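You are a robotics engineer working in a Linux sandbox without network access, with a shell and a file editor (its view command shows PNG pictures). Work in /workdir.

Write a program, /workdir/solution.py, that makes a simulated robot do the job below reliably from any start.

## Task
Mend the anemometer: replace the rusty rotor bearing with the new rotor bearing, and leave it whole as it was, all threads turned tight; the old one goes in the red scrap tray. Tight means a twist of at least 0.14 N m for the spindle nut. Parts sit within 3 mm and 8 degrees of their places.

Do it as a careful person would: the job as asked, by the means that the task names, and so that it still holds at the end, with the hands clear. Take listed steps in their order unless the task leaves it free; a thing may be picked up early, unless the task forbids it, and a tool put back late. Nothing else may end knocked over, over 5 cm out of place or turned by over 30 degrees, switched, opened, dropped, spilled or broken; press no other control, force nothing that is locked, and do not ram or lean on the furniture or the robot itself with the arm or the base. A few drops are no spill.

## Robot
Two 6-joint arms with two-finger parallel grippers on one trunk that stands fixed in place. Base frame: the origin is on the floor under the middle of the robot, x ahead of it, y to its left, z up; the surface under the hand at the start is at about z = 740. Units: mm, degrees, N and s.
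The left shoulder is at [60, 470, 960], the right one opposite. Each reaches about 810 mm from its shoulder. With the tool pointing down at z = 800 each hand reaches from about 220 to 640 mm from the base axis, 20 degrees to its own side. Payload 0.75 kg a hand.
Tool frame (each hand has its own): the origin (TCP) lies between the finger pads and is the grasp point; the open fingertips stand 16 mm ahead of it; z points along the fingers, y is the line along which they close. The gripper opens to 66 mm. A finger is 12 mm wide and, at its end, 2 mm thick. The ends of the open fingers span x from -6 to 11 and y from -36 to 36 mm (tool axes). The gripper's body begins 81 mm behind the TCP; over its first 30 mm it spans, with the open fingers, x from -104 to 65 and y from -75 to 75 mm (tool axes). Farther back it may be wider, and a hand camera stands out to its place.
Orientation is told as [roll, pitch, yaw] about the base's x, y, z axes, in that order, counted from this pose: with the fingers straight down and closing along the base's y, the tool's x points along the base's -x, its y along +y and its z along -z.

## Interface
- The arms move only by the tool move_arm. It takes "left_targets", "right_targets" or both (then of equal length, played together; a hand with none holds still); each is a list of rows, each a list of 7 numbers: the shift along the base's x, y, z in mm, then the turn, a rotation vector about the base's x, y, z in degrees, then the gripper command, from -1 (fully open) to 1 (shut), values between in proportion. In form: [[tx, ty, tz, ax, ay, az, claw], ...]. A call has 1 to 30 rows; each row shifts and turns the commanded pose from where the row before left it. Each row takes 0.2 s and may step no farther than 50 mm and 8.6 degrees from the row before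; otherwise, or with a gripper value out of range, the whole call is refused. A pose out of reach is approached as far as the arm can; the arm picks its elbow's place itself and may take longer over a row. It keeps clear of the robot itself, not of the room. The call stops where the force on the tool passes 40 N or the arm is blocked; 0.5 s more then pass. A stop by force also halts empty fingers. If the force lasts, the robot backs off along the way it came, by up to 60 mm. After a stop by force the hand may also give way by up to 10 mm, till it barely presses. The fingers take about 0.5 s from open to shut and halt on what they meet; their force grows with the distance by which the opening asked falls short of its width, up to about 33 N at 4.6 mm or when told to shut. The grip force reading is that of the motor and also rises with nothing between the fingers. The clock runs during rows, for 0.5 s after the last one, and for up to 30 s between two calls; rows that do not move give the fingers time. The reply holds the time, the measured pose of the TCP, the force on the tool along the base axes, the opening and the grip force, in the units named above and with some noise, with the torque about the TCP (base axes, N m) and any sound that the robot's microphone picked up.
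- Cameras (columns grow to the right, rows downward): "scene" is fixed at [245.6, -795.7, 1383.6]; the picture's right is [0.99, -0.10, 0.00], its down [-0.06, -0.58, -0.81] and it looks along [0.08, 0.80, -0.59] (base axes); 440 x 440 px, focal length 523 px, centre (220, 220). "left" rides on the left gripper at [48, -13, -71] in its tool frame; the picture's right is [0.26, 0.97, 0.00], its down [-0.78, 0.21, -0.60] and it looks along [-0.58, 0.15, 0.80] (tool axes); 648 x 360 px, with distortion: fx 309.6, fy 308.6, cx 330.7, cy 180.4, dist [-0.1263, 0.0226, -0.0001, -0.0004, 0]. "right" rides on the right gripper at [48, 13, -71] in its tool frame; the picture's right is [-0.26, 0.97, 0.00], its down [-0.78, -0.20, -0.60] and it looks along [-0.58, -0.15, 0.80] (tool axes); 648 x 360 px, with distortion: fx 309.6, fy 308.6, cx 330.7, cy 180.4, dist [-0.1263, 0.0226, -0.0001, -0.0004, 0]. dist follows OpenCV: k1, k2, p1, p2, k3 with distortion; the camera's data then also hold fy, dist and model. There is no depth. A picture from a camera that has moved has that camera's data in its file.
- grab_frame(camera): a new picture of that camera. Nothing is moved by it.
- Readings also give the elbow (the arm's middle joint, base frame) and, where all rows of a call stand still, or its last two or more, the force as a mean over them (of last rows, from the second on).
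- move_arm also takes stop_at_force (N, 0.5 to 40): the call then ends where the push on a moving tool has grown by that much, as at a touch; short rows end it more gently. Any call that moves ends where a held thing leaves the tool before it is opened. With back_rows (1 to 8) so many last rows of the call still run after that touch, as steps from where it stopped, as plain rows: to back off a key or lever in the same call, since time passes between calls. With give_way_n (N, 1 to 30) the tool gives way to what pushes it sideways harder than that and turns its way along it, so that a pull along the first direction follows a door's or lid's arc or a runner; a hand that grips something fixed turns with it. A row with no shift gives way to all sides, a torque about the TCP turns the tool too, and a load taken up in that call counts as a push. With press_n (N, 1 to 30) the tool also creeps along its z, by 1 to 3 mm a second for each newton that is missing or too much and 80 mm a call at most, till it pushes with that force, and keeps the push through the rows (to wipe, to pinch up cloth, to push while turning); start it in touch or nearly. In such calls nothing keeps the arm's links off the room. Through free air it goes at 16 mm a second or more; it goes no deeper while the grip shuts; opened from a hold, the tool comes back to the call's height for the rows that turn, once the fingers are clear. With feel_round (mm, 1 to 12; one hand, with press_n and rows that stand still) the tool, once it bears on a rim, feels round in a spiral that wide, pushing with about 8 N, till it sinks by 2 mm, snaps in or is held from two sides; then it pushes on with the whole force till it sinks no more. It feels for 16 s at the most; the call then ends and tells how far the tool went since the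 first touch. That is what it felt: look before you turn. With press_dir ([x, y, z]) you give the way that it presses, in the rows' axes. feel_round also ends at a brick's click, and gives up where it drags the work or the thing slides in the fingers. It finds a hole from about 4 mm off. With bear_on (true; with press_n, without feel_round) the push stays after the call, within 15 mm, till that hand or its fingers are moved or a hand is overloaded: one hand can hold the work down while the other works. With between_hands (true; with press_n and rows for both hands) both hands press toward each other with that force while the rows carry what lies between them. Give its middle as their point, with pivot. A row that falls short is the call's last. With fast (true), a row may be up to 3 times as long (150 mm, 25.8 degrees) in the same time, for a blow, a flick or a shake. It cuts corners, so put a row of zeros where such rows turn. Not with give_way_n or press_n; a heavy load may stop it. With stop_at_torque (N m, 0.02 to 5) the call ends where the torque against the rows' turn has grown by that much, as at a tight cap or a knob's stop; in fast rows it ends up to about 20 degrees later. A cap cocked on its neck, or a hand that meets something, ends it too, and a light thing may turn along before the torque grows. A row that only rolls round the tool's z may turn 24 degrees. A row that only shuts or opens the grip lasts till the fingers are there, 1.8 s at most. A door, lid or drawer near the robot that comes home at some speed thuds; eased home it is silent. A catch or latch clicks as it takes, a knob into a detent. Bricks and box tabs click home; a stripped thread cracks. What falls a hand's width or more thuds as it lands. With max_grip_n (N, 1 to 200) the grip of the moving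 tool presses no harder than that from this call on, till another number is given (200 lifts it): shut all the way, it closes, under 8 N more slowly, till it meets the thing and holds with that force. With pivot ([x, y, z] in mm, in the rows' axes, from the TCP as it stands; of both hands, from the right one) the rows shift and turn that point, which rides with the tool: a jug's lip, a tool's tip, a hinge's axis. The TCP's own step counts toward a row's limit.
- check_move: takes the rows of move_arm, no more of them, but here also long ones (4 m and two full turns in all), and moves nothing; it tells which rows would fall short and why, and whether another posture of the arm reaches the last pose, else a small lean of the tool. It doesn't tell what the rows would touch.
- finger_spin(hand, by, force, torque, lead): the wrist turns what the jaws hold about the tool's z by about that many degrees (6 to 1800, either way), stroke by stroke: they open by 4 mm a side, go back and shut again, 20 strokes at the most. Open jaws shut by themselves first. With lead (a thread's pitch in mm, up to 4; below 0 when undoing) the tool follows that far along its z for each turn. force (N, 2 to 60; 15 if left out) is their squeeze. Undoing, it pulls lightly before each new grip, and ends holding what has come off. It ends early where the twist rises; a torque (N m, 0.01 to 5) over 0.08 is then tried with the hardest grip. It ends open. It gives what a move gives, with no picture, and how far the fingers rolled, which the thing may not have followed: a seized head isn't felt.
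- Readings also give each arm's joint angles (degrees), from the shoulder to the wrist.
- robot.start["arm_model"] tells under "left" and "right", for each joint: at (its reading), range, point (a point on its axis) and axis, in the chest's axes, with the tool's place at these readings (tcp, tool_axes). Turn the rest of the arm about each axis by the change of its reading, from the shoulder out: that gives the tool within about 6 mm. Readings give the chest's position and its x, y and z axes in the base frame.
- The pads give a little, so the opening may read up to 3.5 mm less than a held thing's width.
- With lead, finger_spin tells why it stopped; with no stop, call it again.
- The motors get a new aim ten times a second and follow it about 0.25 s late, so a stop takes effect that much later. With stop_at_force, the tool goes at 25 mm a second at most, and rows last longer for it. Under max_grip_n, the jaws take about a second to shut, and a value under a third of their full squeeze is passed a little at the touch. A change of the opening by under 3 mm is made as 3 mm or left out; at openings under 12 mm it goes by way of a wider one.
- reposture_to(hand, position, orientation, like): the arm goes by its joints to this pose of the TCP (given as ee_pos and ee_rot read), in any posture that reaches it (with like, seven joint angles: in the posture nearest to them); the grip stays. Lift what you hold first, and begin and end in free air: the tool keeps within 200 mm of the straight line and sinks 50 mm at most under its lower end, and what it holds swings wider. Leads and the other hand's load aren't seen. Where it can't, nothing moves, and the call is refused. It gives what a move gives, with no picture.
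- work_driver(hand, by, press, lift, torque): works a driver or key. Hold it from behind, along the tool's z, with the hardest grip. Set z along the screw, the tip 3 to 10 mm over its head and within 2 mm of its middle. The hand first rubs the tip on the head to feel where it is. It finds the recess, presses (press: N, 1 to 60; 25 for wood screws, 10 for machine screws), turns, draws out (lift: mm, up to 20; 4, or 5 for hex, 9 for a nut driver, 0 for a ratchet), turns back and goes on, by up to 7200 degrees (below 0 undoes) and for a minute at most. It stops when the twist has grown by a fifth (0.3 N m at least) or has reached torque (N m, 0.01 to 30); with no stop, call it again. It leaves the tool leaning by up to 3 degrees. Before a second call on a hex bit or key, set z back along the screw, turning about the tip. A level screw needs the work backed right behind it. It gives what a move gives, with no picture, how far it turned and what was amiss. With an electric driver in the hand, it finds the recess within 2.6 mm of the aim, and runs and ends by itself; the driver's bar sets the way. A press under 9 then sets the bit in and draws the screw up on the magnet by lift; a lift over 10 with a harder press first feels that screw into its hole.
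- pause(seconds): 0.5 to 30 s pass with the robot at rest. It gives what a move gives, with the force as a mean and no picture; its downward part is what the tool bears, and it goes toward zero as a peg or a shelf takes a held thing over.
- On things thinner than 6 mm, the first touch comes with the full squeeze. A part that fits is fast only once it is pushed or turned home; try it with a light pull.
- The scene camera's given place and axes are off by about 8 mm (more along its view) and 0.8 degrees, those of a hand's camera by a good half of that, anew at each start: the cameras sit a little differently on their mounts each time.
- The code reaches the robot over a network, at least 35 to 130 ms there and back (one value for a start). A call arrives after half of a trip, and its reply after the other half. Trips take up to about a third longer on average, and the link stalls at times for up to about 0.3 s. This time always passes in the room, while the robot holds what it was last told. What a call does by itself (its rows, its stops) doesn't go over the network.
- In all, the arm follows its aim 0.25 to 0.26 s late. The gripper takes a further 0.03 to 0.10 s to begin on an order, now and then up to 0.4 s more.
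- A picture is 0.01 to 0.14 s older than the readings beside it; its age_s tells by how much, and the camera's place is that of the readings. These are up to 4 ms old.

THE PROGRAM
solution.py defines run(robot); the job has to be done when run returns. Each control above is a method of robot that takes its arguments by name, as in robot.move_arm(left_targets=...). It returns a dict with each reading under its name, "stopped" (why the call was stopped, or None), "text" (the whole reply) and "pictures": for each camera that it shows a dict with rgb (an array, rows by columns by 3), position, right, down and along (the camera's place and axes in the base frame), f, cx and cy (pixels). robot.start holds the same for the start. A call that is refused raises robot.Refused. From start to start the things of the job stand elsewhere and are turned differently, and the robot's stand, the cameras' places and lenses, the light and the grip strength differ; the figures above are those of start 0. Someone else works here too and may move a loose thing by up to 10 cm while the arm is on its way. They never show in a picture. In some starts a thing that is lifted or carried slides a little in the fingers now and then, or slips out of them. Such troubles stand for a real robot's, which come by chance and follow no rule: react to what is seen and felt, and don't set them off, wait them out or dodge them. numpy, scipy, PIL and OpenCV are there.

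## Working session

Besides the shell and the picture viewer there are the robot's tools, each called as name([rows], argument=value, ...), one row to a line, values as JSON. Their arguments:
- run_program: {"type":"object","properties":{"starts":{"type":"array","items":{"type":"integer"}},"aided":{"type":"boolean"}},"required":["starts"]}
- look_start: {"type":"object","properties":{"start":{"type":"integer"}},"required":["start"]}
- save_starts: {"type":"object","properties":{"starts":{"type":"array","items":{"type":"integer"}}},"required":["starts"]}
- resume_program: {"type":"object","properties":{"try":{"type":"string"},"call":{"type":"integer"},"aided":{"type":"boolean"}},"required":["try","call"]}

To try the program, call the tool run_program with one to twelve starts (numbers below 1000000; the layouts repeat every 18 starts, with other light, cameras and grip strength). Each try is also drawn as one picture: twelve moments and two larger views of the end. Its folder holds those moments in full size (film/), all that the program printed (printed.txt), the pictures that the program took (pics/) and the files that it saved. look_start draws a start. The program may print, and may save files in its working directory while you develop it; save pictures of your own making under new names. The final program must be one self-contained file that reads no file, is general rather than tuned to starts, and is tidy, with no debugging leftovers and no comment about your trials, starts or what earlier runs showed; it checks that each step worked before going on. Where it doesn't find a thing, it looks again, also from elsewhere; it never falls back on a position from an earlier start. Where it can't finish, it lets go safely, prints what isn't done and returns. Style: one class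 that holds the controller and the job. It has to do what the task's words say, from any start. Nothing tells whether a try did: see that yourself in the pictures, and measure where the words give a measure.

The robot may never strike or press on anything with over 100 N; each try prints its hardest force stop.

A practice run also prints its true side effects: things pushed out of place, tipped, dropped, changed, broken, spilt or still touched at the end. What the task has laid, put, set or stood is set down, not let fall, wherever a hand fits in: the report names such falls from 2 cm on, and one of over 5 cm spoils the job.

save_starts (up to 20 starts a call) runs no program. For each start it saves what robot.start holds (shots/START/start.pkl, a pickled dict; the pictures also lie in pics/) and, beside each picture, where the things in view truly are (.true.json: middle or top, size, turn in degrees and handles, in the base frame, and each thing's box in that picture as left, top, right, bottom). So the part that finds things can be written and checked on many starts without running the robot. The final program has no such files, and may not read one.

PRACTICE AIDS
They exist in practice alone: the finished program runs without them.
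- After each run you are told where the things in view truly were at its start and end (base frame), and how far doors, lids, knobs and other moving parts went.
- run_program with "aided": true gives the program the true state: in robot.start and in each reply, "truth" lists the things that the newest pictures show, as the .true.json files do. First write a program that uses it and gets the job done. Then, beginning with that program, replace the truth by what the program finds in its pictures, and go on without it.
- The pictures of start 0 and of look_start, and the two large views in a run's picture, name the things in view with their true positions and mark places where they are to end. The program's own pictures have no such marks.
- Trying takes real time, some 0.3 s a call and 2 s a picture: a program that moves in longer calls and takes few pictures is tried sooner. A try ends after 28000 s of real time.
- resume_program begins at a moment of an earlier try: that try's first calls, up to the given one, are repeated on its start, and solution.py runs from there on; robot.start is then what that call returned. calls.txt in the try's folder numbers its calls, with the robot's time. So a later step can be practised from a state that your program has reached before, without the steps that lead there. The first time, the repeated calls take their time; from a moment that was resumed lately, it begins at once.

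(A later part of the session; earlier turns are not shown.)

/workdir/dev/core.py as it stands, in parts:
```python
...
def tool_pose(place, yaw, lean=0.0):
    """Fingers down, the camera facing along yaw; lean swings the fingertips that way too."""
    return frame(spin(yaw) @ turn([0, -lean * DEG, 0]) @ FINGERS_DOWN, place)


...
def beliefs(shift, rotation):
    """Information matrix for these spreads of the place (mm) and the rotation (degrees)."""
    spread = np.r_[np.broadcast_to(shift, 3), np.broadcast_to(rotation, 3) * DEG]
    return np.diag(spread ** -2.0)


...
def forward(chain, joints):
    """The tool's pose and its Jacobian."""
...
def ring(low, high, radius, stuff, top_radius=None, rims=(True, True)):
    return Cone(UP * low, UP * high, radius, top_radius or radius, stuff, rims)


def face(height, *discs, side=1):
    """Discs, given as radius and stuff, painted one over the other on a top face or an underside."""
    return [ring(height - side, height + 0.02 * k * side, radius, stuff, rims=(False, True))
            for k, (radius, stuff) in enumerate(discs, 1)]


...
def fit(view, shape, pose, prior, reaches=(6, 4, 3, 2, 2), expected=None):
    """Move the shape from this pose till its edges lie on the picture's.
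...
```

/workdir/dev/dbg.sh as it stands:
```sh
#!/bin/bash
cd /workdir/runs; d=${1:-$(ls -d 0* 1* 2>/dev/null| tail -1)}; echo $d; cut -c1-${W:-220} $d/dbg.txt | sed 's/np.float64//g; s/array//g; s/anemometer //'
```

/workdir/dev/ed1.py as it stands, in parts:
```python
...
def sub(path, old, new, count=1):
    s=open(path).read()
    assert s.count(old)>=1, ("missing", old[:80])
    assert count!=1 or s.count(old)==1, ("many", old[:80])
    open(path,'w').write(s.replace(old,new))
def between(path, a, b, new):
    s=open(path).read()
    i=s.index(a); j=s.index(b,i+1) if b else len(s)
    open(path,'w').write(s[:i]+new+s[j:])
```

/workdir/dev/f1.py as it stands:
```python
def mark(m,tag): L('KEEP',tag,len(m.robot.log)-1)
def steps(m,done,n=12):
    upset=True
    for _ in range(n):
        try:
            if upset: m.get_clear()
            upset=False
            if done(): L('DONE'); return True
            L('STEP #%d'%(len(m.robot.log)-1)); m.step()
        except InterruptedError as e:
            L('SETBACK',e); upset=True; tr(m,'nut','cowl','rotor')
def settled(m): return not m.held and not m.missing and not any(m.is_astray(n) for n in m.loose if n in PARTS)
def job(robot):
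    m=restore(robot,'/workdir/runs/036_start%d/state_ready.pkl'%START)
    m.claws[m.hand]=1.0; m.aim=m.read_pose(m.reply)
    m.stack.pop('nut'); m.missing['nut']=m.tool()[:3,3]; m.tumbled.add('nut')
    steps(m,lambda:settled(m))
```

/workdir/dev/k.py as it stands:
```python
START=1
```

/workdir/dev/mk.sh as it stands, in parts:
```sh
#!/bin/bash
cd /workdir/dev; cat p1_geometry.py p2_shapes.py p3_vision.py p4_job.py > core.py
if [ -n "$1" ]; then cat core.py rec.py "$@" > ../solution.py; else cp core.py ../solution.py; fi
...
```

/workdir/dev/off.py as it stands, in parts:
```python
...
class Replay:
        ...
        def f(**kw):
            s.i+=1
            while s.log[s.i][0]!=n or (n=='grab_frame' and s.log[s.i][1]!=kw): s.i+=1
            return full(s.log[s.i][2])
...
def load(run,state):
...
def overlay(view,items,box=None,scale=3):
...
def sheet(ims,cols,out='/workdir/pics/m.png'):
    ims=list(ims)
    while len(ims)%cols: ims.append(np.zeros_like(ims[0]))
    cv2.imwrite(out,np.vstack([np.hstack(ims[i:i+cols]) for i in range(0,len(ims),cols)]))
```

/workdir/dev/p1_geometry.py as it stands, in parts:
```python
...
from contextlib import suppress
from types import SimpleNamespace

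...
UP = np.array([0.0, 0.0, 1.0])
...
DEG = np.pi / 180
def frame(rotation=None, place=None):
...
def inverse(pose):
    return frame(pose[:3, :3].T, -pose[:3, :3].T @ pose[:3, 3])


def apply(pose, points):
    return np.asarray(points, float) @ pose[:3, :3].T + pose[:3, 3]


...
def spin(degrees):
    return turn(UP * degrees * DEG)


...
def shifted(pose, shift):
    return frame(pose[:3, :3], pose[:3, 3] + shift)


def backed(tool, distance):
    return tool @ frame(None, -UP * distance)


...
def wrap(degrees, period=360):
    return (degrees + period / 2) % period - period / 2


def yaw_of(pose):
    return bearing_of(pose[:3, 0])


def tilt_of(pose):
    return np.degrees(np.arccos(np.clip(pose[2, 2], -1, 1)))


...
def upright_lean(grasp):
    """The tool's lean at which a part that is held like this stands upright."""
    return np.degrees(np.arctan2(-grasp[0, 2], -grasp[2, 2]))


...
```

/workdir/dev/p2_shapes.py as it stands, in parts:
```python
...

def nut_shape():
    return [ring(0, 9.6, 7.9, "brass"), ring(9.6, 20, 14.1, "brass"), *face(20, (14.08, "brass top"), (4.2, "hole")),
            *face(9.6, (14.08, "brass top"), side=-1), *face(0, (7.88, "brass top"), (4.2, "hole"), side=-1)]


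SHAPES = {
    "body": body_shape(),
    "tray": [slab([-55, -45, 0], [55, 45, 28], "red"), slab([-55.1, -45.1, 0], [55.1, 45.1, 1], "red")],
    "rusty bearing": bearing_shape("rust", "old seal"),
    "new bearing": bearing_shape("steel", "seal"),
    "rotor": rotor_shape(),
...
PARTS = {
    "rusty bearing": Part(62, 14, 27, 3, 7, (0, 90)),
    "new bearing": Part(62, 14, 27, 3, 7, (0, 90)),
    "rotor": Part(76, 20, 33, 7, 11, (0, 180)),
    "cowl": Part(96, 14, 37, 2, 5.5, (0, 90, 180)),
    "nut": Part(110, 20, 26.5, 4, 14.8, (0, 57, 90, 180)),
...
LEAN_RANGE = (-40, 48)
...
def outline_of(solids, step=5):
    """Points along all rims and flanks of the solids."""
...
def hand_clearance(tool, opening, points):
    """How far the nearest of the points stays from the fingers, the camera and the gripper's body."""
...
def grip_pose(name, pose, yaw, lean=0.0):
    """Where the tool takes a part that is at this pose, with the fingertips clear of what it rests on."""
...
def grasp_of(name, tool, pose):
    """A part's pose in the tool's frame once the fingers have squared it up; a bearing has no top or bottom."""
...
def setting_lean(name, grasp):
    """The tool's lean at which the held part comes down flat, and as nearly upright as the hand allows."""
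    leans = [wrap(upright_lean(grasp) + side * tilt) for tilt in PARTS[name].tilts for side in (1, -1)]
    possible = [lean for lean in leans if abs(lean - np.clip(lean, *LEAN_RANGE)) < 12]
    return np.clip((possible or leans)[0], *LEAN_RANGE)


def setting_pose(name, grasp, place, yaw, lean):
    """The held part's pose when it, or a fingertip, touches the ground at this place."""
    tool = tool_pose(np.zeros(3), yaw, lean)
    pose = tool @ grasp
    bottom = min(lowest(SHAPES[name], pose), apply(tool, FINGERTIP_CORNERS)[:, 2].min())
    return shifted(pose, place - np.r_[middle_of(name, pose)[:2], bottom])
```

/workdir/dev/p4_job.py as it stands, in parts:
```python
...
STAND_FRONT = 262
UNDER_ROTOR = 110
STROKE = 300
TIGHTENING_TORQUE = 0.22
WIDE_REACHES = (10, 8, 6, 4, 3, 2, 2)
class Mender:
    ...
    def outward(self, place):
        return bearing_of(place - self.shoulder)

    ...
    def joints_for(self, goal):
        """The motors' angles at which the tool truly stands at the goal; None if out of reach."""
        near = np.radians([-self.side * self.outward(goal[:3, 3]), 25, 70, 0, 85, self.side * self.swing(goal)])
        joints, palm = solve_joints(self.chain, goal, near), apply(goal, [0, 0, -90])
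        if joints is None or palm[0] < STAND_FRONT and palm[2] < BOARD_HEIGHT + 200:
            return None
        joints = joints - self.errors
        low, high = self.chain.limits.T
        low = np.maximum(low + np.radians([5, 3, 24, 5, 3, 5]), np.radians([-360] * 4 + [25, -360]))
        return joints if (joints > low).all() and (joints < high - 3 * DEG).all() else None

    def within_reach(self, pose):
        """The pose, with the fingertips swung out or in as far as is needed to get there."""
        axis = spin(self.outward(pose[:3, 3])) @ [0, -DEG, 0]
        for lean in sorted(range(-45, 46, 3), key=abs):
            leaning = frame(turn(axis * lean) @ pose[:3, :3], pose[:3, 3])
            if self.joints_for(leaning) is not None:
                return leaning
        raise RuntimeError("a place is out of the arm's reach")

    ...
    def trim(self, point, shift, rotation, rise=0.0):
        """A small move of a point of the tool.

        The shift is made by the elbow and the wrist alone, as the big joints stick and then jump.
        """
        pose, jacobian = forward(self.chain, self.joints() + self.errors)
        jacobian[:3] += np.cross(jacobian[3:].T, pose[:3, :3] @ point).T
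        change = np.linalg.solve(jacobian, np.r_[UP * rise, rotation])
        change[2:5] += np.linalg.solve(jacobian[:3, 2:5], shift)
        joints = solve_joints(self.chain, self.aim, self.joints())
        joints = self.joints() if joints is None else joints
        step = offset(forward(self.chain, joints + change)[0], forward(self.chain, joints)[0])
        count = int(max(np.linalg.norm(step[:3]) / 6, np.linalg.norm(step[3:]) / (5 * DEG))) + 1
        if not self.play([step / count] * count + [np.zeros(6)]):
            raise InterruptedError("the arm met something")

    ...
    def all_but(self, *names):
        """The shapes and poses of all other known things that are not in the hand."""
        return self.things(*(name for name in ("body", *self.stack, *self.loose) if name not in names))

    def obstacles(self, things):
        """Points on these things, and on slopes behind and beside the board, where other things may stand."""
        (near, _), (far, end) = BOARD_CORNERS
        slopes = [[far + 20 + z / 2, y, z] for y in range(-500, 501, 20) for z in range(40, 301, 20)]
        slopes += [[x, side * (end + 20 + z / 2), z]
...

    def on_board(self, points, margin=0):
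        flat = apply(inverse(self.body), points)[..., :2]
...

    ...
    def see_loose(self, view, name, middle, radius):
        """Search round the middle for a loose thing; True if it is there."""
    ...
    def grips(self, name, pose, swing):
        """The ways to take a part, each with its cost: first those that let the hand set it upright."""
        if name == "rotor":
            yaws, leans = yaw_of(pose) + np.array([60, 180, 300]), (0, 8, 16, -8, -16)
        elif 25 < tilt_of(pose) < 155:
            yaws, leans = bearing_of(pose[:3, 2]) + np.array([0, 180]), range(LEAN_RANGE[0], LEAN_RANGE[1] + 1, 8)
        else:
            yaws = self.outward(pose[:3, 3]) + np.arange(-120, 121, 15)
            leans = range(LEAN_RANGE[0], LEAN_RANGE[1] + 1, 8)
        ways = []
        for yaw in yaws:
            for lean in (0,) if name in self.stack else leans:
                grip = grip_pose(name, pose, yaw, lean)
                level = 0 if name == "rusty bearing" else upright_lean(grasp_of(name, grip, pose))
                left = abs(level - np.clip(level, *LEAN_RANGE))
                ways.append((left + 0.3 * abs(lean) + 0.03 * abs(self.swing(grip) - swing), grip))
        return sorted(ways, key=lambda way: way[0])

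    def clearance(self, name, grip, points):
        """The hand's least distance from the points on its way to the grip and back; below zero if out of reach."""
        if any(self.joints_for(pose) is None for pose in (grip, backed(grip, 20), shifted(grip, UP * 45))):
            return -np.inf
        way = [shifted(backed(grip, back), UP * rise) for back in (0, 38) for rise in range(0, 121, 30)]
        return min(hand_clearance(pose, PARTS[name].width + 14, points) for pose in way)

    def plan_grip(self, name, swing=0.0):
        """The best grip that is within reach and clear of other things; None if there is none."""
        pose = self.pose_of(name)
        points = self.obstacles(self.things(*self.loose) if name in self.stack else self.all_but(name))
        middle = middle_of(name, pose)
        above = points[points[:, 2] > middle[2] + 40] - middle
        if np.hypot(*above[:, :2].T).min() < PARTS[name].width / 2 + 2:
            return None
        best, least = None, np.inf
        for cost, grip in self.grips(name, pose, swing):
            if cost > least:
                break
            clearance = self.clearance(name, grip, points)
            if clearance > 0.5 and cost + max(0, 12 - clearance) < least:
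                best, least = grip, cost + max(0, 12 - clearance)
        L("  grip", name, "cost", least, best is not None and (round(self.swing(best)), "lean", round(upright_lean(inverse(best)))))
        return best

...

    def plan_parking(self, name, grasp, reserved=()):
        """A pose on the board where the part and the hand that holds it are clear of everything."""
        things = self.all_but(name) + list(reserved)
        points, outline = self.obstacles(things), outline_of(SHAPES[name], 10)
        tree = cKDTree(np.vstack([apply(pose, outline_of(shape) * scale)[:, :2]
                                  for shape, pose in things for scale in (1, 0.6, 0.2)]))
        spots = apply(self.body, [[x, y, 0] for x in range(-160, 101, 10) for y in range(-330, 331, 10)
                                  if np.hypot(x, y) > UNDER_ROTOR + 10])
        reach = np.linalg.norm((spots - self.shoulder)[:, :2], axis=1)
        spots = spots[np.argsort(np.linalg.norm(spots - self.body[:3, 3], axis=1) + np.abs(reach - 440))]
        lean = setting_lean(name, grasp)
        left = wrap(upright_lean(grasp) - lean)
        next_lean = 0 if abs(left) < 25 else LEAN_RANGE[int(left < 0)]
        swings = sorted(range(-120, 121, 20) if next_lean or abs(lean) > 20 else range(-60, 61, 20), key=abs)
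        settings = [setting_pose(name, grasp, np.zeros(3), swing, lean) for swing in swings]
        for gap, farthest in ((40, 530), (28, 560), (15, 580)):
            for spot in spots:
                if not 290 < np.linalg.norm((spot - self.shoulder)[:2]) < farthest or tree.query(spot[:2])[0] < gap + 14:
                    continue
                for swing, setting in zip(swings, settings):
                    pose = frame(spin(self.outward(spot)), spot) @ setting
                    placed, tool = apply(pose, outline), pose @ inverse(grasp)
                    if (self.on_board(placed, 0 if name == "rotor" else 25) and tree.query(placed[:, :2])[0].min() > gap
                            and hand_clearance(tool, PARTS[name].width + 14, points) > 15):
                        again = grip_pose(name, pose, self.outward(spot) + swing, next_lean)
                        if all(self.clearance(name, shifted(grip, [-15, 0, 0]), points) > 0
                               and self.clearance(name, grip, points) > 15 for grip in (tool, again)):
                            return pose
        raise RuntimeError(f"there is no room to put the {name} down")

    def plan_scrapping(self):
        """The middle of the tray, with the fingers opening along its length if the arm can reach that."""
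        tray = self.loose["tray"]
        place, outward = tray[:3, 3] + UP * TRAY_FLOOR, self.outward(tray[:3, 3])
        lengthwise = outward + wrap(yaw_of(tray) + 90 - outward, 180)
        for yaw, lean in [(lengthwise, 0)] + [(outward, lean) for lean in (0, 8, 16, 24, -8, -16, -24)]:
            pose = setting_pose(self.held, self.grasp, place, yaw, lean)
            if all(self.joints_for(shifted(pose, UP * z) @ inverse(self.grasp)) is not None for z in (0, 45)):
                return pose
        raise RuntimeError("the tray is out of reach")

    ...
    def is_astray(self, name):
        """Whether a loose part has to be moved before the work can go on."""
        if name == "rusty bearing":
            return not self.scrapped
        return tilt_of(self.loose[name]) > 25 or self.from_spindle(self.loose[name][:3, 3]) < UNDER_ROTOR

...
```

```bash
cd /workdir/dev; W=190 ./dbg.sh | head -70
```

```text
037_start1
STEP #2
  loose nut 280 board | 0.74 0.87 [-102.59  -18.41   11.17] tilt 0 | 0.91 0.91 [-102.11  -20.37    4.39] tilt 179
  loose nut 40 plate
  loose nut 40 red
  loose nut 14 board | 0.73 0.87 [-102.6   -18.42   11.16] tilt 0 | 0.90 0.91 [-102.12  -20.37    4.39] tilt 179 | 0.64 0.89 [-102.58  -17.64   13.12] tilt 56
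  grip nut cost 111.82 (30, 'lean', 40)
  grip nut cost 111.82 (30, 'lean', 40)
  loose nut 14 board | 0.74 1.00 [-102.86  -18.16    5.9 ] tilt 180
  grip nut cost 111.98 (30, 'lean', 40)
    settle [ 2.33  9.03 -0.1   0.57 -0.67  0.46] [-2.2 -4.1  2.4]
    settle [-135.28   20.81  -40.92   36.67   65.25  -89.14] [-1.2 -1.6  1.7]
    settle [-6.25  0.26 -0.17  1.94 -0.06  0.7 ] [ 2.8  2.2 -2.6]
    settle [-14.09   1.6   -3.7   -7.08 -15.42  30.06] [2.6 6.7 1.9]
    settle [-5.17 11.36  1.71  0.65 -0.83  1.74] [-1.7 -5.3  3.5]
    settle [-162.     19.07  -58.8    45.04   71.51 -101.18] [-4.7 -2.4  1.3]
    settle [-10.61   4.24  -3.88   1.87  -1.05   0.57] [1.2 2.8 0.1]
OUT OF REACH , approached as far as the arm can: row 17 (row 17: joint 4 at its end (1 is at the shoulder); short by 3.0 mm and 3.0 degrees)
right joints allow a t
SETBACK the arm met something
   T new rotor bearing [289.0, -200.0, 757.0] yaw -101.0 tilt 0 [750.0, 764.0]
   T cup rotor [405.0, -78.0, 836.0] yaw -66.0 tilt 0 [815.0, 857.0]
   T rain cowl [400.0, -60.0, 853.0] yaw -41.0 tilt 0 [846.0, 860.0]
   T spindle nut [304.0, -59.0, 760.0] yaw 86.0 tilt 180 [750.0, 770.0]
   T rusty rotor bearing [401.0, -59.0, 819.0] yaw -90.0 tilt 0 [812.0, 826.0]
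STEP #21
  grip nut cost 112.9 (30, 'lean', 40)
  grip nut cost 112.9 (30, 'lean', 40)
OUT OF REACH , approached as far as the arm can: row 12 (row 12: joint 4, 6 at its end (1 is at the shoulder); short by 5.0 mm and 4.0 degrees)
right joints allow 
SETBACK the arm was stopped on its way
   T new rotor bearing [289.0, -200.0, 757.0] yaw -101.0 tilt 0 [750.0, 764.0]
   T cup rotor [405.0, -78.0, 836.0] yaw -66.0 tilt 0 [815.0, 857.0]
   T rain cowl [400.0, -60.0, 853.0] yaw -41.0 tilt 0 [846.0, 860.0]
   T spindle nut [304.0, -60.0, 760.0] yaw 86.0 tilt 180 [750.0, 770.0]
   T rusty rotor bearing [401.0, -59.0, 819.0] yaw -90.0 tilt 0 [812.0, 826.0]
STEP #24
  grip nut cost 112.9 (30, 'lean', 40)
  grip nut cost 112.9 (30, 'lean', 40)
OUT OF REACH , approached as far as the arm can: row 3 (row 3: joint 4, 6 at its end (1 is at the shoulder); short by 11.0 mm and 7.0 degrees)
right joints allow a
SETBACK the arm was stopped on its way
   T new rotor bearing [289.0, -200.0, 757.0] yaw -101.0 tilt 0 [750.0, 764.0]
   T cup rotor [405.0, -78.0, 836.0] yaw -66.0 tilt 0 [815.0, 857.0]
   T rain cowl [400.0, -60.0, 853.0] yaw -41.0 tilt 0 [846.0, 860.0]
   T spindle nut [304.0, -60.0, 760.0] yaw 86.0 tilt 180 [750.0, 770.0]
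   T rusty rotor bearing [401.0, -59.0, 819.0] yaw -90.0 tilt 0 [812.0, 826.0]
STEP #27
  grip nut cost 112.9 (30, 'lean', 40)
  grip nut cost 112.9 (30, 'lean', 40)
OUT OF REACH , approached as far as the arm can: row 3 (row 3: joint 4, 6 at its end (1 is at the shoulder); short by 15.0 mm and 7.0 degrees)
right joints allow a
SETBACK the arm was stopped on its way
   T new rotor bearing [289.0, -200.0, 757.0] yaw -101.0 tilt 0 [750.0, 764.0]
   T cup rotor [405.0, -78.0, 836.0] yaw -66.0 tilt 0 [815.0, 857.0]
   T rain cowl [400.0, -60.0, 853.0] yaw -41.0 tilt 0 [846.0, 860.0]
   T spindle nut [304.0, -60.0, 760.0] yaw 86.0 tilt 180 [750.0, 770.0]
   T rusty rotor bearing [401.0, -59.0, 819.0] yaw -90.0 tilt 0 [812.0, 826.0]
STEP #30
  grip nut cost 112.9 (30, 'lean', 40)
  grip nut cost 112.9 (30, 'lean', 40)
OUT OF REACH , approached as far as the arm can: row 3 (row 3: joint 4, 6 at its end (1 is at the shoulder); short by 21.0 mm and 7.0 degrees)
right joints allow a
SETBACK the arm was stopped on its way
   T new rotor bearing [289.0, -200.0, 757.0] yaw -101.0 tilt 0 [750.0, 764.0]
   T cup rotor [405.0, -78.0, 836.0] yaw -66.0 tilt 0 [815.0, 857.0]
   T rain cowl [400.0, -60.0, 853.0] yaw -41.0 tilt 0 [846.0, 860.0]
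   T spindle nut [304.0, -60.0, 760.0] yaw 86.0 tilt 180 [750.0, 770.0]
   T rusty rotor bearing [401.0, -59.0, 819.0] yaw -90.0 tilt 0 [812.0, 826.0]
STEP #33
```

View /workdir/runs/037_start1/film.png

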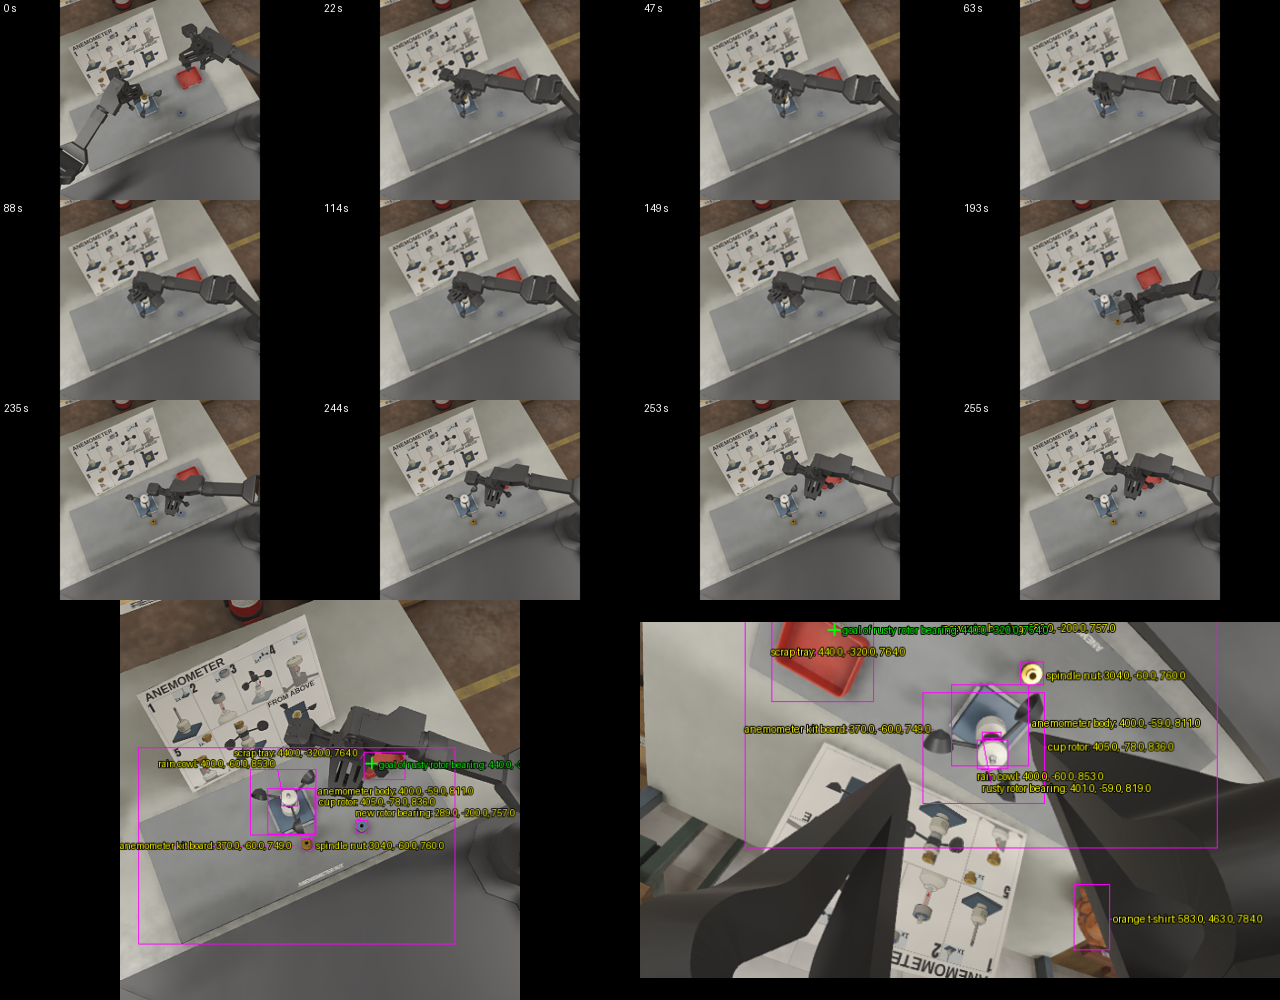

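```bash
cd /workdir/dev; cat > t25.py <<'EOF'
from off import *
m,views=load('036_start1','036_start1/state_ready')
print(np.degrees(m.chain.limits).round())
for place in ([298,-80,760],[400,-200,760],[480,-150,760],[330,-280,760]):
  place=np.array(place,float); print(place,'reach %.0f'%np.linalg.norm((place-m.shoulder)[:2]))
  for lean in (0,48,40,24,-24,-40):
    row=[]
    for swing in range(-120,121,30):
        g=tool_pose(place,m.outward(place)+swing,lean); j=m.joints_for(g)
        if j is None: row.append('      -      '); continue
        J=forward(m.chain,j+m.errors)[1]
        row.append('%4.0f(%4.0f,%3.0f)'%(np.linalg.svd(J[:3,2:5])[1][-1],np.degrees(j[3]),np.degrees(j[4])))
    print('%4d'%lean,*row)
EOF
python3 t25.py
```

```text
[[-175.  175.]
 [-104.   70.]
 [   2.  178.]
 [-175.  175.]
 [-105.  126.]
 [-175.  175.]]
[298. -80. 760.] reach 457
   0   91(  -3, 50)   91(  -3, 50)   91(  -3, 50)   91(  -3, 50)   91(  -3, 50)   91(  -3, 50)   91(  -3, 50)   91(  -3, 50)   91(  -3, 50)
  48  140( -36, 96)       -             -             -             -         18( 113, 35)   24(  69, 51)   87(  45, 73)  140(  30, 96)
  40  136( -32, 88)       -             -             -             -          4(  98, 26)   30(  60, 45)   87(  40, 67)  136(  25, 88)
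  24  120( -23, 71)   86( -32, 57)       -             -             -             -         47(  34, 40)   86(  26, 57)  120(  17, 71)
 -24   47(  35, 40)   86(  26, 57)  120(  17, 71)  142(   7, 82)  150(  -3, 86)  142( -13, 82)  120( -23, 71)   86( -32, 57)       -      
 -40   30(  60, 46)   87(  40, 67)  136(  26, 88)  168(  12,105)       -        168( -18,105)  136( -32, 88)       -             -      
[ 400. -200.  760.] reach 434
   0   85(  -3, 46)   86(  -3, 46)   86(  -3, 46)   86(  -3, 46)   86(  -3, 46)   86(  -3, 46)   86(  -3, 46)   86(  -3, 46)   85(  -3, 46)
  48  136( -35, 92)   84( -52, 71)   21( -77, 51)   23(-122, 37)       -         23( 116, 37)   21(  71, 51)   84(  45, 71)  136(  29, 92)
  40  131( -32, 84)   82( -46, 65)   26( -68, 45)    7(-109, 27)       -          7( 103, 27)   26(  62, 45)   82(  40, 65)  131(  25, 84)
  24  114( -23, 68)   80( -33, 54)   41( -43, 38)       -             -             -         41(  37, 38)   80(  27, 54)  114(  17, 68)
 -24   41(  37, 38)   80(  27, 54)  114(  17, 68)  136(   7, 78)  143(  -3, 81)  136( -13, 78)  114( -23, 68)   80( -33, 54)   41( -43, 38)
 -40   26(  62, 45)   82(  40, 65)  131(  25, 84)  162(  12, 99)  175(  -3,105)  162( -18, 99)  131( -32, 84)   82( -47, 65)   26( -69, 45)
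[ 480. -150.  760.] reach 528
   0  112(  -3, 61)  112(  -3, 61)  112(  -3, 62)  112(  -3, 62)  112(  -3, 62)  112(  -3, 62)  112(  -3, 62)  112(  -3, 61)  112(  -3, 61)
  48       -        100( -50, 81)   35( -69, 53)    7(-106, 31)       -          7( 100, 31)   35(  62, 53)  100(  44, 81)       -      
  40       -        104( -43, 76)   44( -58, 50)    4( -83, 25)       -          4(  77, 25)   44(  52, 50)  104(  37, 76)       -      
  24  142( -22, 86)  107( -29, 67)   69( -34, 48)   39( -31, 31)       -         39(  25, 31)   69(  28, 48)  107(  23, 67)  142(  16, 86)
 -24   69(  28, 48)  107(  23, 67)  142(  16, 86)       -             -             -        142( -22, 86)  107( -29, 67)   69( -34, 48)
 -40   44(  52, 50)  104(  37, 76)       -             -             -             -             -        104( -43, 76)   44( -58, 50)
[ 330. -280.  760.] reach 330
   0   61(  -3, 33)   62(  -3, 33)   62(  -3, 33)   62(  -3, 33)   62(  -3, 33)   62(  -3, 33)   62(  -3, 33)   62(  -3, 33)   61(  -3, 33)
  48  120( -34, 78)   71( -53, 63)   13( -83, 50)       -             -             -         13(  77, 50)   71(  47, 63)  120(  28, 78)
  40  110( -32, 70)   65( -50, 56)   14( -78, 42)   24(-127, 35)       -         24( 121, 35)   14(  72, 42)   65(  44, 56)  110(  26, 70)
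  24   89( -26, 55)   55( -39, 44)   19( -57, 30)       -             -             -         19(  51, 30)   55(  33, 44)   89(  19, 55)
 -24   19(  51, 30)   55(  33, 44)   89(  19, 55)  111(   8, 62)  118(  -3, 65)  111( -14, 62)   89( -26, 55)   55( -39, 44)   19( -57, 30)
 -40   14(  72, 42)   65(  44, 57)  110(  26, 71)  138(  11, 81)  148(  -3, 84)  138( -17, 81)  110( -32, 71)   65( -50, 57)   14( -78, 42)
```

```bash
cd /workdir/dev; cat > ed2.py <<'EOF'
from ed1 import *
P1,P2,P3,P4='p1_geometry.py','p2_shapes.py','p3_vision.py','p4_job.py'
between(P4,'        joints = joints - self.errors\n','    def within_reach(','''        low, high = np.degrees(self.chain.limits.T)
        low, high = np.maximum(low + [5, 3, 24, 5, 3, 5], HANDY_POSTURES[0]), np.minimum(high - 3, HANDY_POSTURES[1])
        angles = np.degrees(joints - self.errors)
        return joints - self.errors if ((angles > low) & (angles < high)).all() else None

''')
sub(P4,'UNDER_ROTOR = 110\n','UNDER_ROTOR = 110\nHANDY_POSTURES = np.array([[-180, -180, -180, -56, 22, -180], [180, 180, 180, 56, 180, 180]])\n')
sub(P4,'''        change[2:5] += np.linalg.solve(jacobian[:3, 2:5], shift)
''','''        fine = np.linalg.solve(jacobian[:3, 2:5], shift)
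        change[2:5] += fine / max(1, np.abs(fine).max() / (7 * DEG))
''')
EOF
python3 ed2.py; ./mk.sh f1.py k.py
```

```text
(no output)
```

resume_program(try="036_start1", call=103, aided=true)

```text
start 1: the program ran to its end; ended at 207 s after 18 calls; force stops 0; side effects: anemometer nut is still touched; picture: runs/038_start1/film.png
truly, at the start (base frame, mm): new rotor bearing middle [289.0, -200.0, 757.0], turned -101.0 degrees; cup rotor middle [397.0, -79.0, 836.0], turned -90.0 degrees; rain cowl middle [400.0, -60.0, 853.0], turned -90.0 degrees; spindle nut middle [400.0, -60.0, 870.0], turned -90.0 degrees; rusty rotor bearing middle [400.0, -60.0, 819.0], turned -90.0 degrees; red scrap tray inside top [440.0, -320.0, 754.0], turned -90.0 degrees; anemometer body middle [400.0, -60.0, 811.0], turned -90.0 degrees; anemometer kit board middle [370.0, -60.0, 749.0], turned -90.0 degrees; scrap tray middle [440.0, -320.0, 764.0], turned -90.0 degrees; anemometer leaflet middle [666.0, -52.0, 873.0], turned -85.0 degrees
truly, at the end (base frame, mm): new rotor bearing middle [289.0, -200.0, 757.0], turned -101.0 degrees; cup rotor middle [397.0, -79.0, 836.0], turned -90.0 degrees; rain cowl middle [400.0, -60.0, 853.0], turned -90.0 degrees; spindle nut middle [295.0, -81.0, 788.0], turned 100.0 degrees; red scrap tray inside top [440.0, -320.0, 754.0], turned -90.0 degrees; anemometer kit board middle [370.0, -60.0, 749.0], turned -90.0 degrees; anemometer body middle [400.0, -60.0, 811.0], turned -90.0 degrees; scrap tray middle [440.0, -320.0, 764.0], turned -90.0 degrees; anemometer leaflet middle [666.0, -52.0, 873.0], turned -85.0 degrees; orange t-shirt middle [583.0, 463.0, 784.0], its own corners (two of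 the hem, then the upper outer ends) [[574.0, 557.0, 744.0], [602.0, 453.0, 742.0], [454.0, 544.0, 752.0], [642.0, 532.0, 741.0]], the middle of its top edge [550.0, 353.0, 744.0], 12% lying open
f.set_down()
           ~~~~~~~~~~~~~^^
  File "solution.py", line 1435, in set_down
    name, place = self.held, self.choose_place()
                             ~~~~~~~~~~~~~~~~~^^
  File "solution.py", line 1417, in choose_place
    place = self.plan_place()
  File "solution.py", line 1409, in plan_place
    return self.plan_parking(self.held, self.grasp, reserved)
           ~~~~~~~~~~~~~~~~~^^^^^^^^^^^^^^^^^^^^^^^^^^^^^^^^^
  File "solution.py", line 1379, in plan_parking
    raise RuntimeError(f"there is no room to put the {name} down")
RuntimeError: there is no room to put the nut down
```

```bash
cd /workdir/dev; W=170 ./dbg.sh | head -90
```

```text
038_start1
STEP #2
  loose nut 280 board | 0.66 0.86 [-102.55  -18.17   11.33] tilt 0 | 0.87 0.89 [-102.19  -20.21    4.29] tilt 179
  loose nut 40 plate
  loose nut 40 red
  loose nut 14 board | 0.66 0.86 [-102.55  -18.17   11.34] tilt 0 | 0.87 0.89 [-102.19  -20.2     4.31] tilt 179 | 0.58 0.90 [-103.7   -17.95   12.6 ] tilt 55
  grip nut cost 122.72 (30, 'lean', 24)
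  grip nut cost 122.72 (30, 'lean', 24)
  loose nut 14 board | 0.53 1.00 [-103.08  -19.66    7.34] tilt 0 | 0.73 1.00 [-102.95  -18.98    6.16] tilt 179 | 0.52 1.00 [-103.39  -21.2     9.97] tilt 61
  grip nut cost 122.53 (30, 'lean', 24)
    settle [ 0.57  8.13 -0.32  0.44 -0.48  0.36] [-2.6 -2.9  2.5]
    settle [-5.06 -0.28 -3.36 -2.4  -1.29  6.81] [2.  1.4 2.2]
    settle [ 2.96 -0.13 -0.53 -2.2  -3.57  6.28] [-1.1 -1.8  2.3]
    settle [ 1.91  3.53  2.01  0.07 -0.12  1.13] [-2.8 -3.5  1.2]
    settle [-0.32  0.37  0.47 -0.98 -0.37  2.94] [-2.  -1.8  1.7]
    settle [ 0.47 -0.4   0.05 -1.08 -0.35  1.64] [-3.3 -4.3  2.4]
    settle [-0.89  0.22  0.85 -0.32  0.27  0.39] [-2.8 -4.7  1.2]
Traceback (most recent call last):
  File "solution.py", line 1800, in run
    try: job(robot)
         ~~~^^^^^^^
  File "solution.py", line 1831, in job
    steps(m,lambda:settled(m))
    ~~~~~^^^^^^^^^^^^^^^^^^^^^
  File "solution.py", line 1823, in steps
    L('STEP #%d'%(len(m.robot.log)-1)); m.step()
                                        ~~~~~~^^
  File "solution.py", line 1710, in step
    return self.set_down()
           ~~~~~~~~~~~~~^^
  File "solution.py", line 1435, in set_down
    name, place = self.held, self.choose_place()
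                             ~~~~~~~~~~~~~~~~~^^
  File "solution.py", line 1417, in choose_place
    place = self.plan_place()
  File "solution.py", line 1409, in plan_place
    return self.plan_parking(self.held, self.grasp, reserved)
           ~~~~~~~~~~~~~~~~~^^^^^^^^^^^^^^^^^^^^^^^^^^^^^^^^^
  File "solution.py", line 1379, in plan_parking
    raise RuntimeError(f"there is no room to put the {name} down")
RuntimeError: there is no room to put the nut down
```

```bash
cd /workdir/dev; cat > ed2.py <<'EOF'
from ed1 import *
P1,P2,P3,P4='p1_geometry.py','p2_shapes.py','p3_vision.py','p4_job.py'
sub(P4,'''                level = 0 if name == "rusty bearing" else upright_lean(grasp_of(name, grip, pose))
                left = abs(level - np.clip(level, *LEAN_RANGE))
''','''                left = 0 if name == "rusty bearing" else abs(tilt_left(name, grasp_of(name, grip, pose)))
''')
sub(P2,'def setting_pose(','''def tilt_left(name, grasp):
    return wrap(upright_lean(grasp) - setting_lean(name, grasp))


def setting_pose(''')
sub(P4,'''        lean = setting_lean(name, grasp)
        left = wrap(upright_lean(grasp) - lean)
''','''        lean, left = setting_lean(name, grasp), tilt_left(name, grasp)
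''')
EOF
python3 ed2.py; ./mk.sh f1.py k.py
cat > t26.py <<'EOF'
from off import *
m,views=load('038_start1','036_start1/state_ready')
m.stack.pop('nut'); m.tumbled={'nut'}
v=views[1]; m.see_loose(v,'nut',apply(m.body,[-103,-19,0]),14)
sheet([overlay(v,[(SHAPES['nut'],m.loose['nut'])],(500,500),5),overlay(v,[(SHAPES['nut'][:1],shifted(m.loose['nut'],UP*.01))],(500,500),5)],2)
pose=m.loose.pop('nut')
rot=[(SHAPES['rotor'],m.plan_parking('rotor',inverse(grip_pose('rotor',np.eye(4),180))))]
print(apply(inverse(m.body),rot[0][1][:3,3]))
pts=m.obstacles(m.all_but()+rot)
for lean in (48,-40):
  print('lean',lean)
  for x in range(-160,101,40):
    row=[]
    for y in range(-320,321,40):
        p=shifted(pose,apply(m.body,[x,y,0])*[1,1,0]-pose[:3,3]*[1,1,0])
        row.append(max(m.clearance('nut',grip_pose('nut',p,m.outward(p[:3,3])+s,lean),pts) for s in range(-120,121,20)))
    print('%5d'%x,*['%4.0f'%r for r in row])
EOF
python3 t26.py
```

```text
  loose nut 14 board | 0.54 1.00 [-103.08  -19.68    7.39] tilt 0 | 0.72 1.00 [-102.95  -18.98    6.16] tilt 179 | 0.52 1.00 [-103.39  -21.21    9.98] tilt 61
[-100.04 -209.98   11.  ]
lean 48
 -160  -26   -5  -13  -11  -13   -4    0   -1   -9  -29  -32  -24  -21 -inf   14 -inf -inf
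 -120   -9   -8   -9  -14   -7  -10  -19  -23  -20  -29  -35  -28  -16 -inf    8 -inf -inf
  -80  -15  -11   -7   -6    1   -4  -17  -24  -33  -39  -46  -35  -24  -12   -1 -inf -inf
  -40  -12  -12   -9   -9  -10  -11  -18  -23  -20  -21    1  -38 -inf  -13 -inf -inf -inf
    0  -13   -5  -15  -12   -7   -7  -11  -20  -24  -21  -29  -37  -21  -10 -inf -inf -inf
   40  -13   -1  -13  -13  -13   -8    6   -3   -9  -17  -22 -inf  -27 -inf -inf -inf -inf
   80  -12  -12  -13    1  -17   -1   -9  -17    3  -11 -inf  -29   -9 -inf -inf -inf -inf
lean -40
 -160   -0    1   -2  -10   -5   -2   -5   -4   -8  -13  -22  -17  -25 -inf -inf -inf -inf
 -120   -5   -9  -10   -9   -5    0   -4   -8  -20  -18  -27  -27  -24 -inf -inf -inf -inf
  -80   -1   -7   -5   -6    2   -2   -1  -28  -20  -29  -33  -28  -20 -inf -inf -inf -inf
  -40  -12  -12   -3   -9  -10    7    0  -23  -21  -21    0    2 -inf -inf -inf -inf -inf
    0  -10    0  -12   -4   -6   -2  -11  -18  -20  -22  -25   -2 -inf -inf -inf -inf -inf
   40   -7   -4  -13   -5  -10   -5    5   -4   -3  -17  -21 -inf -inf -inf -inf -inf -inf
   80  -12  -12  -12    1    2   -1   -3    3    5  -12 -inf -inf -inf -inf -inf -inf -inf
```

View /workdir/pics/m.png

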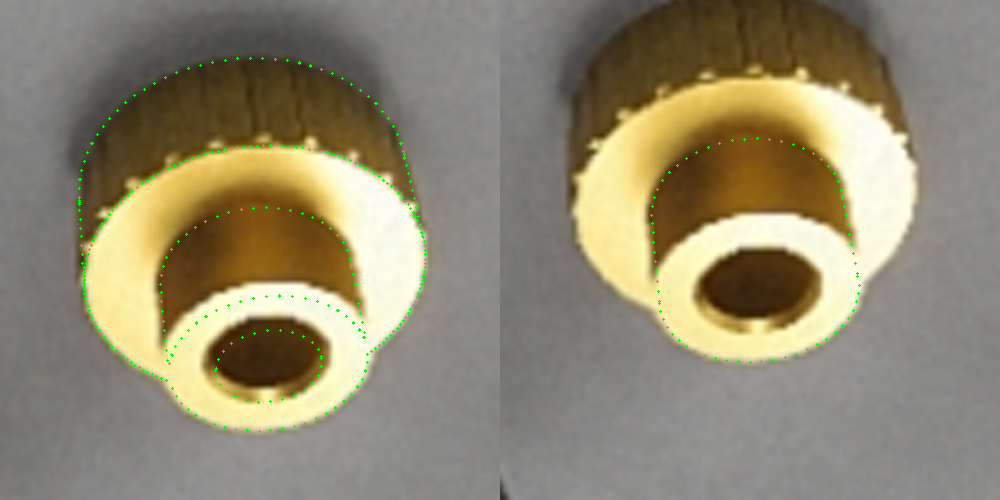

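```bash
cd /workdir/dev; cat > t27.py <<'EOF'
from off import *
m,views=load('038_start1','036_start1/state_ready')
m.stack.pop('nut'); m.tumbled={'nut'}
def shape(r,h,R,hole): return [ring(0, h, r, "brass"), ring(h, 20, R, "brass"), *face(20, (R-.02, "brass top"), (4.2, "hole")), *face(h, (R-.02, "brass top"), side=-1), *face(0, (r-.02, "brass top"), (hole, "hole"), side=-1)]
m2,views2=load('037_start1','036_start1/state_ready')
vs=[views[1],views2[1],views[0]]; ps=[]
for v in vs:
    core.L=lambda *a:0; m.see_loose(v,'nut',apply(m.body,[-103,-19,0]),14); ps.append(m.loose['nut'])
res=[]
for r in (7.9,8.1,8.3):
  for h in (8.8,9.2,9.6,10):
    for hole in (4.2,4.6,5):
        res.append(([round(fit(v,shape(r,h,14.1,hole),p,beliefs([8,8,3],[2,2,10])).match,2) for v,p in zip(vs,ps)],r,h,hole))
for x in sorted(res,key=lambda x:-sum(x[0]))[:8]: print(x)
pose=m.loose.pop('nut')
pts=m.obstacles(m.all_but())
for lean in (48,-40):
  print('lean',lean)
  for x in range(-160,101,40):
    row=[]
    for y in range(-320,321,40):
        p=shifted(pose,apply(m.body,[x,y,0])*[1,1,0]-pose[:3,3]*[1,1,0])
        row.append(max(m.clearance('nut',grip_pose('nut',p,m.outward(p[:3,3])+s,lean),pts) for s in range(-160,161,20)))
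    print('%5d'%x,*['%4.0f'%r for r in row])
EOF
python3 t27.py
```

```text
([np.float64(0.9), np.float64(0.95), np.float64(0.91)], 8.3, 9.2, 4.6)
([np.float64(0.93), np.float64(0.94), np.float64(0.88)], 8.3, 8.8, 5)
([np.float64(0.93), np.float64(0.95), np.float64(0.87)], 8.3, 9.2, 5)
([np.float64(0.9), np.float64(0.93), np.float64(0.91)], 8.3, 8.8, 4.6)
([np.float64(0.89), np.float64(0.92), np.float64(0.92)], 8.3, 9.2, 4.2)
([np.float64(0.88), np.float64(0.91), np.float64(0.92)], 8.3, 8.8, 4.2)
([np.float64(0.86), np.float64(0.91), np.float64(0.88)], 8.1, 8.8, 5)
([np.float64(0.85), np.float64(0.92), np.float64(0.88)], 8.1, 9.2, 5)
lean 48
 -160   24    6    7   12    6    9    2   -2   -9  -28  -32  -25  -21 -inf   13 -inf -inf
 -120   30   16   -4   12   -6   -6   -0  -20  -21  -29  -36  -29  -17 -inf    7 -inf -inf
  -80   11   18   -4    9   -0   -4  -17  -22  -34  -39  -47  -37  -24  -12   -2 -inf -inf
  -40  -14  -12   -8    1   -3   -4  -18  -23  -21  -21    2  -39 -inf  -15 -inf -inf -inf
    0  -13   -1  -14  -13   -8   -8  -12  -21  -23  -22  -29  -38  -21  -10 -inf -inf -inf
   40  -13   -2  -14  -14  -14   -9    6   -5  -11  -17  -23 -inf  -29 -inf -inf -inf -inf
   80  -13  -13  -12    1  -18   -2  -10  -19    2  -10 -inf  -28   -9 -inf -inf -inf -inf
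lean -40
 -160   20    5   10   17    6   10   18   18   -8  -11  -24  -18  -25 -inf -inf -inf -inf
 -120   16   10   15    7   -7    1   -0  -10  -20  -18  -29  -28  -24   12    8 -inf -inf
  -80   13    1   13   18    0   -2   -1  -29  -19  -29  -34  -29  -18  -17  -12 -inf -inf
  -40  -13  -11   -2   16    5   10    0  -22  -20  -21    1    3   17   15 -inf -inf -inf
    0  -10   -1  -13   -4   -6   -3  -12  -18  -22  -23  -26   -2    7   23 -inf -inf -inf
   40   -6   -1  -14   -6  -11   -5    6   -5   -5  -17  -22   -4    1 -inf -inf -inf -inf
   80  -13  -13  -11    1    2   -1   -3    3    4  -11  -23  -24 -inf -inf -inf -inf -inf
```

```bash
cd /workdir/dev; cat > ed2.py <<'EOF'
from ed1 import *
P1,P2,P3,P4='p1_geometry.py','p2_shapes.py','p3_vision.py','p4_job.py'
between(P2,'def nut_shape','SHAPES = {','''def nut_shape():
    return [ring(0, 9.3, 8.2, "brass"), ring(9.3, 20, 14.1, "brass"), *face(20, (14.08, "brass top"), (4.2, "hole")),
            *face(9.3, (14.08, "brass top"), side=-1), *face(0, (8.18, "brass top"), (4.8, "hole"), side=-1)]


''')
between(P4,'    def clearance(','    def plan_grip(','''    def clearance(self, name, grip, points, least):
        """The hand's distance from the points on its way to the grip and back; None if too small or out of reach."""
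        clearance = np.inf
        for back, rise in product((0, 38), range(0, 121, 30)):
            pose = shifted(backed(grip, back), UP * rise)
            clearance = min(clearance, hand_clearance(pose, PARTS[name].width + 14, points))
            if clearance < least:
                return None
        near = grip, backed(grip, 20), shifted(grip, UP * 45)
        return clearance if all(self.joints_for(pose) is not None for pose in near) else None

''')
sub(P4,'''            clearance = self.clearance(name, grip, points)
            if clearance > 0.5 and cost''','''            clearance = self.clearance(name, grip, points, 0.5)
            if clearance is not None and cost''')
sub(P1,'from types import','from itertools import product\nfrom types import')
between(P4,'    def plan_parking(','    def plan_scrapping(','''    def free_places(self, name, settings, things, gap, farthest):
        """The settings, each turned outward, on spots of the board that keep this gap to the things; handiest first."""
        outline = outline_of(SHAPES[name], 10)
        tree = cKDTree(np.vstack([apply(pose, outline_of(shape) * scale)[:, :2]
                                  for shape, pose in things for scale in (1, 0.6, 0.2)]))
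        spots = apply(self.body, [[x, y, 0] for x in range(-160, 101, 10) for y in range(-330, 331, 10)
                                  if np.hypot(x, y) > UNDER_ROTOR + 10])
        reach = np.linalg.norm((spots - self.shoulder)[:, :2], axis=1)
        free = (reach > 290) & (reach < farthest) & (tree.query(spots[:, :2])[0] > gap + 14)
        order = np.argsort(np.linalg.norm(spots - self.body[:3, 3], axis=1) + np.abs(reach - 440))
        for spot, setting in product(spots[order[free[order]]], settings):
            pose = frame(spin(self.outward(spot)), spot) @ setting
            placed = apply(pose, outline)
            if self.on_board(placed, 0 if name == "rotor" else 25) and tree.query(placed[:, :2])[0].min() > gap:
                yield pose

    def plan_parking(self, name, grasp, reserved=()):
        """A pose on the board where the hand can put the part down and take it again, if need be to stand it up."""
        lean, left = setting_lean(name, grasp), tilt_left(name, grasp)
        next_leans = (0,) if abs(left) < 25 else (LEAN_RANGE[int(left < 0)], 0)
        widest = 60 if abs(left) < 25 and abs(lean) < 20 else 140
        settings = [setting_pose(name, grasp, np.zeros(3), swing, lean)
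                    for swing in sorted(range(-widest, widest + 1, 20), key=abs)]
        things = self.all_but(name)
        points = self.obstacles(things)
        for next_lean, (gap, farthest, least) in product(next_leans, ((40, 530, 15), (28, 560, 12), (15, 580, 6))):
            for pose in self.free_places(name, settings, things + list(reserved), gap, farthest):
                tool = pose @ inverse(grasp)
                grips = tool, grip_pose(name, pose, yaw_of(tool) + 180, next_lean)
                if all(self.clearance(name, grip, points, least) is not None
                       and self.joints_for(shifted(grip, [-15, 0, 0])) is not None for grip in grips):
                    return pose
        raise RuntimeError(f"there is no room to put the {name} down")

''')
sub(P4,'return tilt_of(self.loose[name]) > 25 or self.from_spindle','return self.from_spindle')
EOF
python3 ed2.py; ./mk.sh f1.py k.py
python3 - <<'EOF'
import pickle
l=pickle.load(open('/workdir/dev/lay.pkl','rb')); print(type(l)); print(list(l.items())[:2] if isinstance(l,dict) else l[:2])
EOF
grep -l lay.pkl *.py
```

```text
<class 'dict'>
[(0, {'new rotor bearing': {'name': 'new rotor bearing', 'centre': [327.0, -190.0, 757.0], 'size': [27.0, 27.0, 14.0], 'yaw': -45.0, 'tilt': 0, 'foot_top_z': [750.0, 764.0]}, 'cup rotor': {'name': 'cup rotor', 'centre': [347.0, -79.0, 836.0], 'size': [144.0, 160.0, 42.0], 'yaw': -90.0, 'tilt': 0, 'foot_top_z': [815.0, 857.0], 'box': [74, -25, 275, 122]}, 'rain cowl': {'name': 'rain cowl', 'centre': [350.0, -60.0, 853.0], 'size': [37.0, 37.0, 14.0], 'yaw': -90.0, 'tilt': 0, 'foot_top_z': [846.0, 860.0], 'box': [180, -24, 240, 36]}, 'spindle nut': {'name': 'spindle nut', 'centre': [350.0, -60.0, 870.0], 'size': [26.0, 26.0, 20.0], 'yaw': -90.0, 'tilt': 0, 'foot_top_z':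 [860.0, 880.0], 'box': [166, -20, 224, 36]}, 'rusty rotor bearing': {'name': 'rusty rotor bearing', 'centre': [350.0, -60.0, 819.0], 'size': [27.0, 27.0, 14.0], 'yaw': -90.0, 'tilt': 0, 'foot_top_z': [812.0, 826.0]}, 'red scrap tray inside': {'name': 'red scrap tray inside', 'top': [390.0, -320.0, 754.0], 'size': [98.0, 78.0], 'yaw': -90.0}, 'anemometer body': {'name': 'anemometer body', 'centre': [350.0, -60.0, 811.0], 'size': [90.0, 90.0, 121.0], 'yaw': -90.0, 'tilt': 0, 'foot_top_z': [750.0, 871.0], 'box': [189, -26, 296, 58]}, 'anemometer kit board': {'name': 'anemometer kit board', 'centre': [320.0, -60.0, 749.0], 'size': [720.0, 320.0, 18.0], 'yaw': -90.0, 'tilt': 0, 'foot_top_z': [740.0, 757.0], 'box': [-8, -6, 624, 167]}, 'anemometer leaflet': {'name': 'anemometer leaflet', 'centre': [628.0, -65.0, 873.0], 'size': [420.0, 193.0, 265.0], 'yaw': -81.0, 'tilt': 0, 'foot_top_z': [740.0, 1005.0], 'box': [-8, 149, 381, 386]}, 'scrap tray': {'name': 'scrap tray', 'centre': [390.0, -320.0, 764.0], 'size': [110.0, 90.0, 28.0], 'yaw': -90.0, 'tilt': 0, 'foot_top_z': [750.0, 778.0], 'box': [-3, -7, 47, 45]}}), (1, {'new rotor bearing': {'name': 'new rotor bearing', 'centre': [289.0, -200.0, 757.0], 'size': [27.0, 27.0, 14.0], 'yaw': -101.0, 'tilt': 0, 'foot_top_z': [750.0, 764.0]}, 'cup rotor': {'name': 'cup rotor', 'centre': [397.0, -79.0, 836.0], 'size': [144.0, 160.0, 42.0], 'yaw': -90.0, 'tilt': 0, 'foot_top_z': [815.0, 857.0], 'box': [87, -7, 269, 182]}, 'rain cowl': {'name': 'rain cowl', 'centre': [400.0, -60.0, 853.0], 'size': [37.0, 37.0, 14.0], 'yaw': -90.0, 'tilt': 0, 'foot_top_z': [846.0, 860.0], 'box': [167, 73, 220, 112]}, 'spindle nut': {'name': 'spindle nut', 'centre': [400.0, -60.0, 870.0], 'size': [26.0, 26.0, 20.0], 'yaw': -90.0, 'tilt': 0, 'foot_top_z':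 [860.0, 880.0], 'box': [158, 88, 204, 119]}, 'rusty rotor bearing': {'name': 'rusty rotor bearing', 'centre': [400.0, -60.0, 819.0], 'size': [27.0, 27.0, 14.0], 'yaw': -90.0, 'tilt': 0, 'foot_top_z': [812.0, 826.0], 'box': [202, 68, 224, 91]}, 'red scrap tray inside': {'name': 'red scrap tray inside', 'top': [440.0, -320.0, 754.0], 'size': [98.0, 78.0], 'yaw': -90.0}, 'anemometer body': {'name': 'anemometer body', 'centre': [400.0, -60.0, 811.0], 'size': [90.0, 90.0, 121.0], 'yaw': -90.0, 'tilt': 0, 'foot_top_z': [750.0, 871.0], 'box': [179, 11, 274, 117]}, 'anemometer kit board': {'name': 'anemometer kit board', 'centre': [370.0, -60.0, 749.0], 'size': [720.0, 320.0, 18.0], 'yaw': -90.0, 'tilt': 0, 'foot_top_z': [740.0, 757.0], 'box': [-8, -8, 609, 200]}, 'scrap tray': {'name': 'scrap tray', 'centre': [440.0, -320.0, 764.0], 'size': [110.0, 90.0, 28.0], 'yaw': -90.0, 'tilt': 0, 'foot_top_z': [750.0, 778.0], 'box': [-7, 16, 62, 115]}, 'anemometer leaflet': {'name': 'anemometer leaflet', 'centre': [666.0, -52.0, 873.0], 'size': [420.0, 193.0, 265.0], 'yaw': -85.0, 'tilt': 0, 'foot_top_z': [740.0, 1005.0], 'box': [34, 186, 372, 386]}})]
t16.py
t18.py
```

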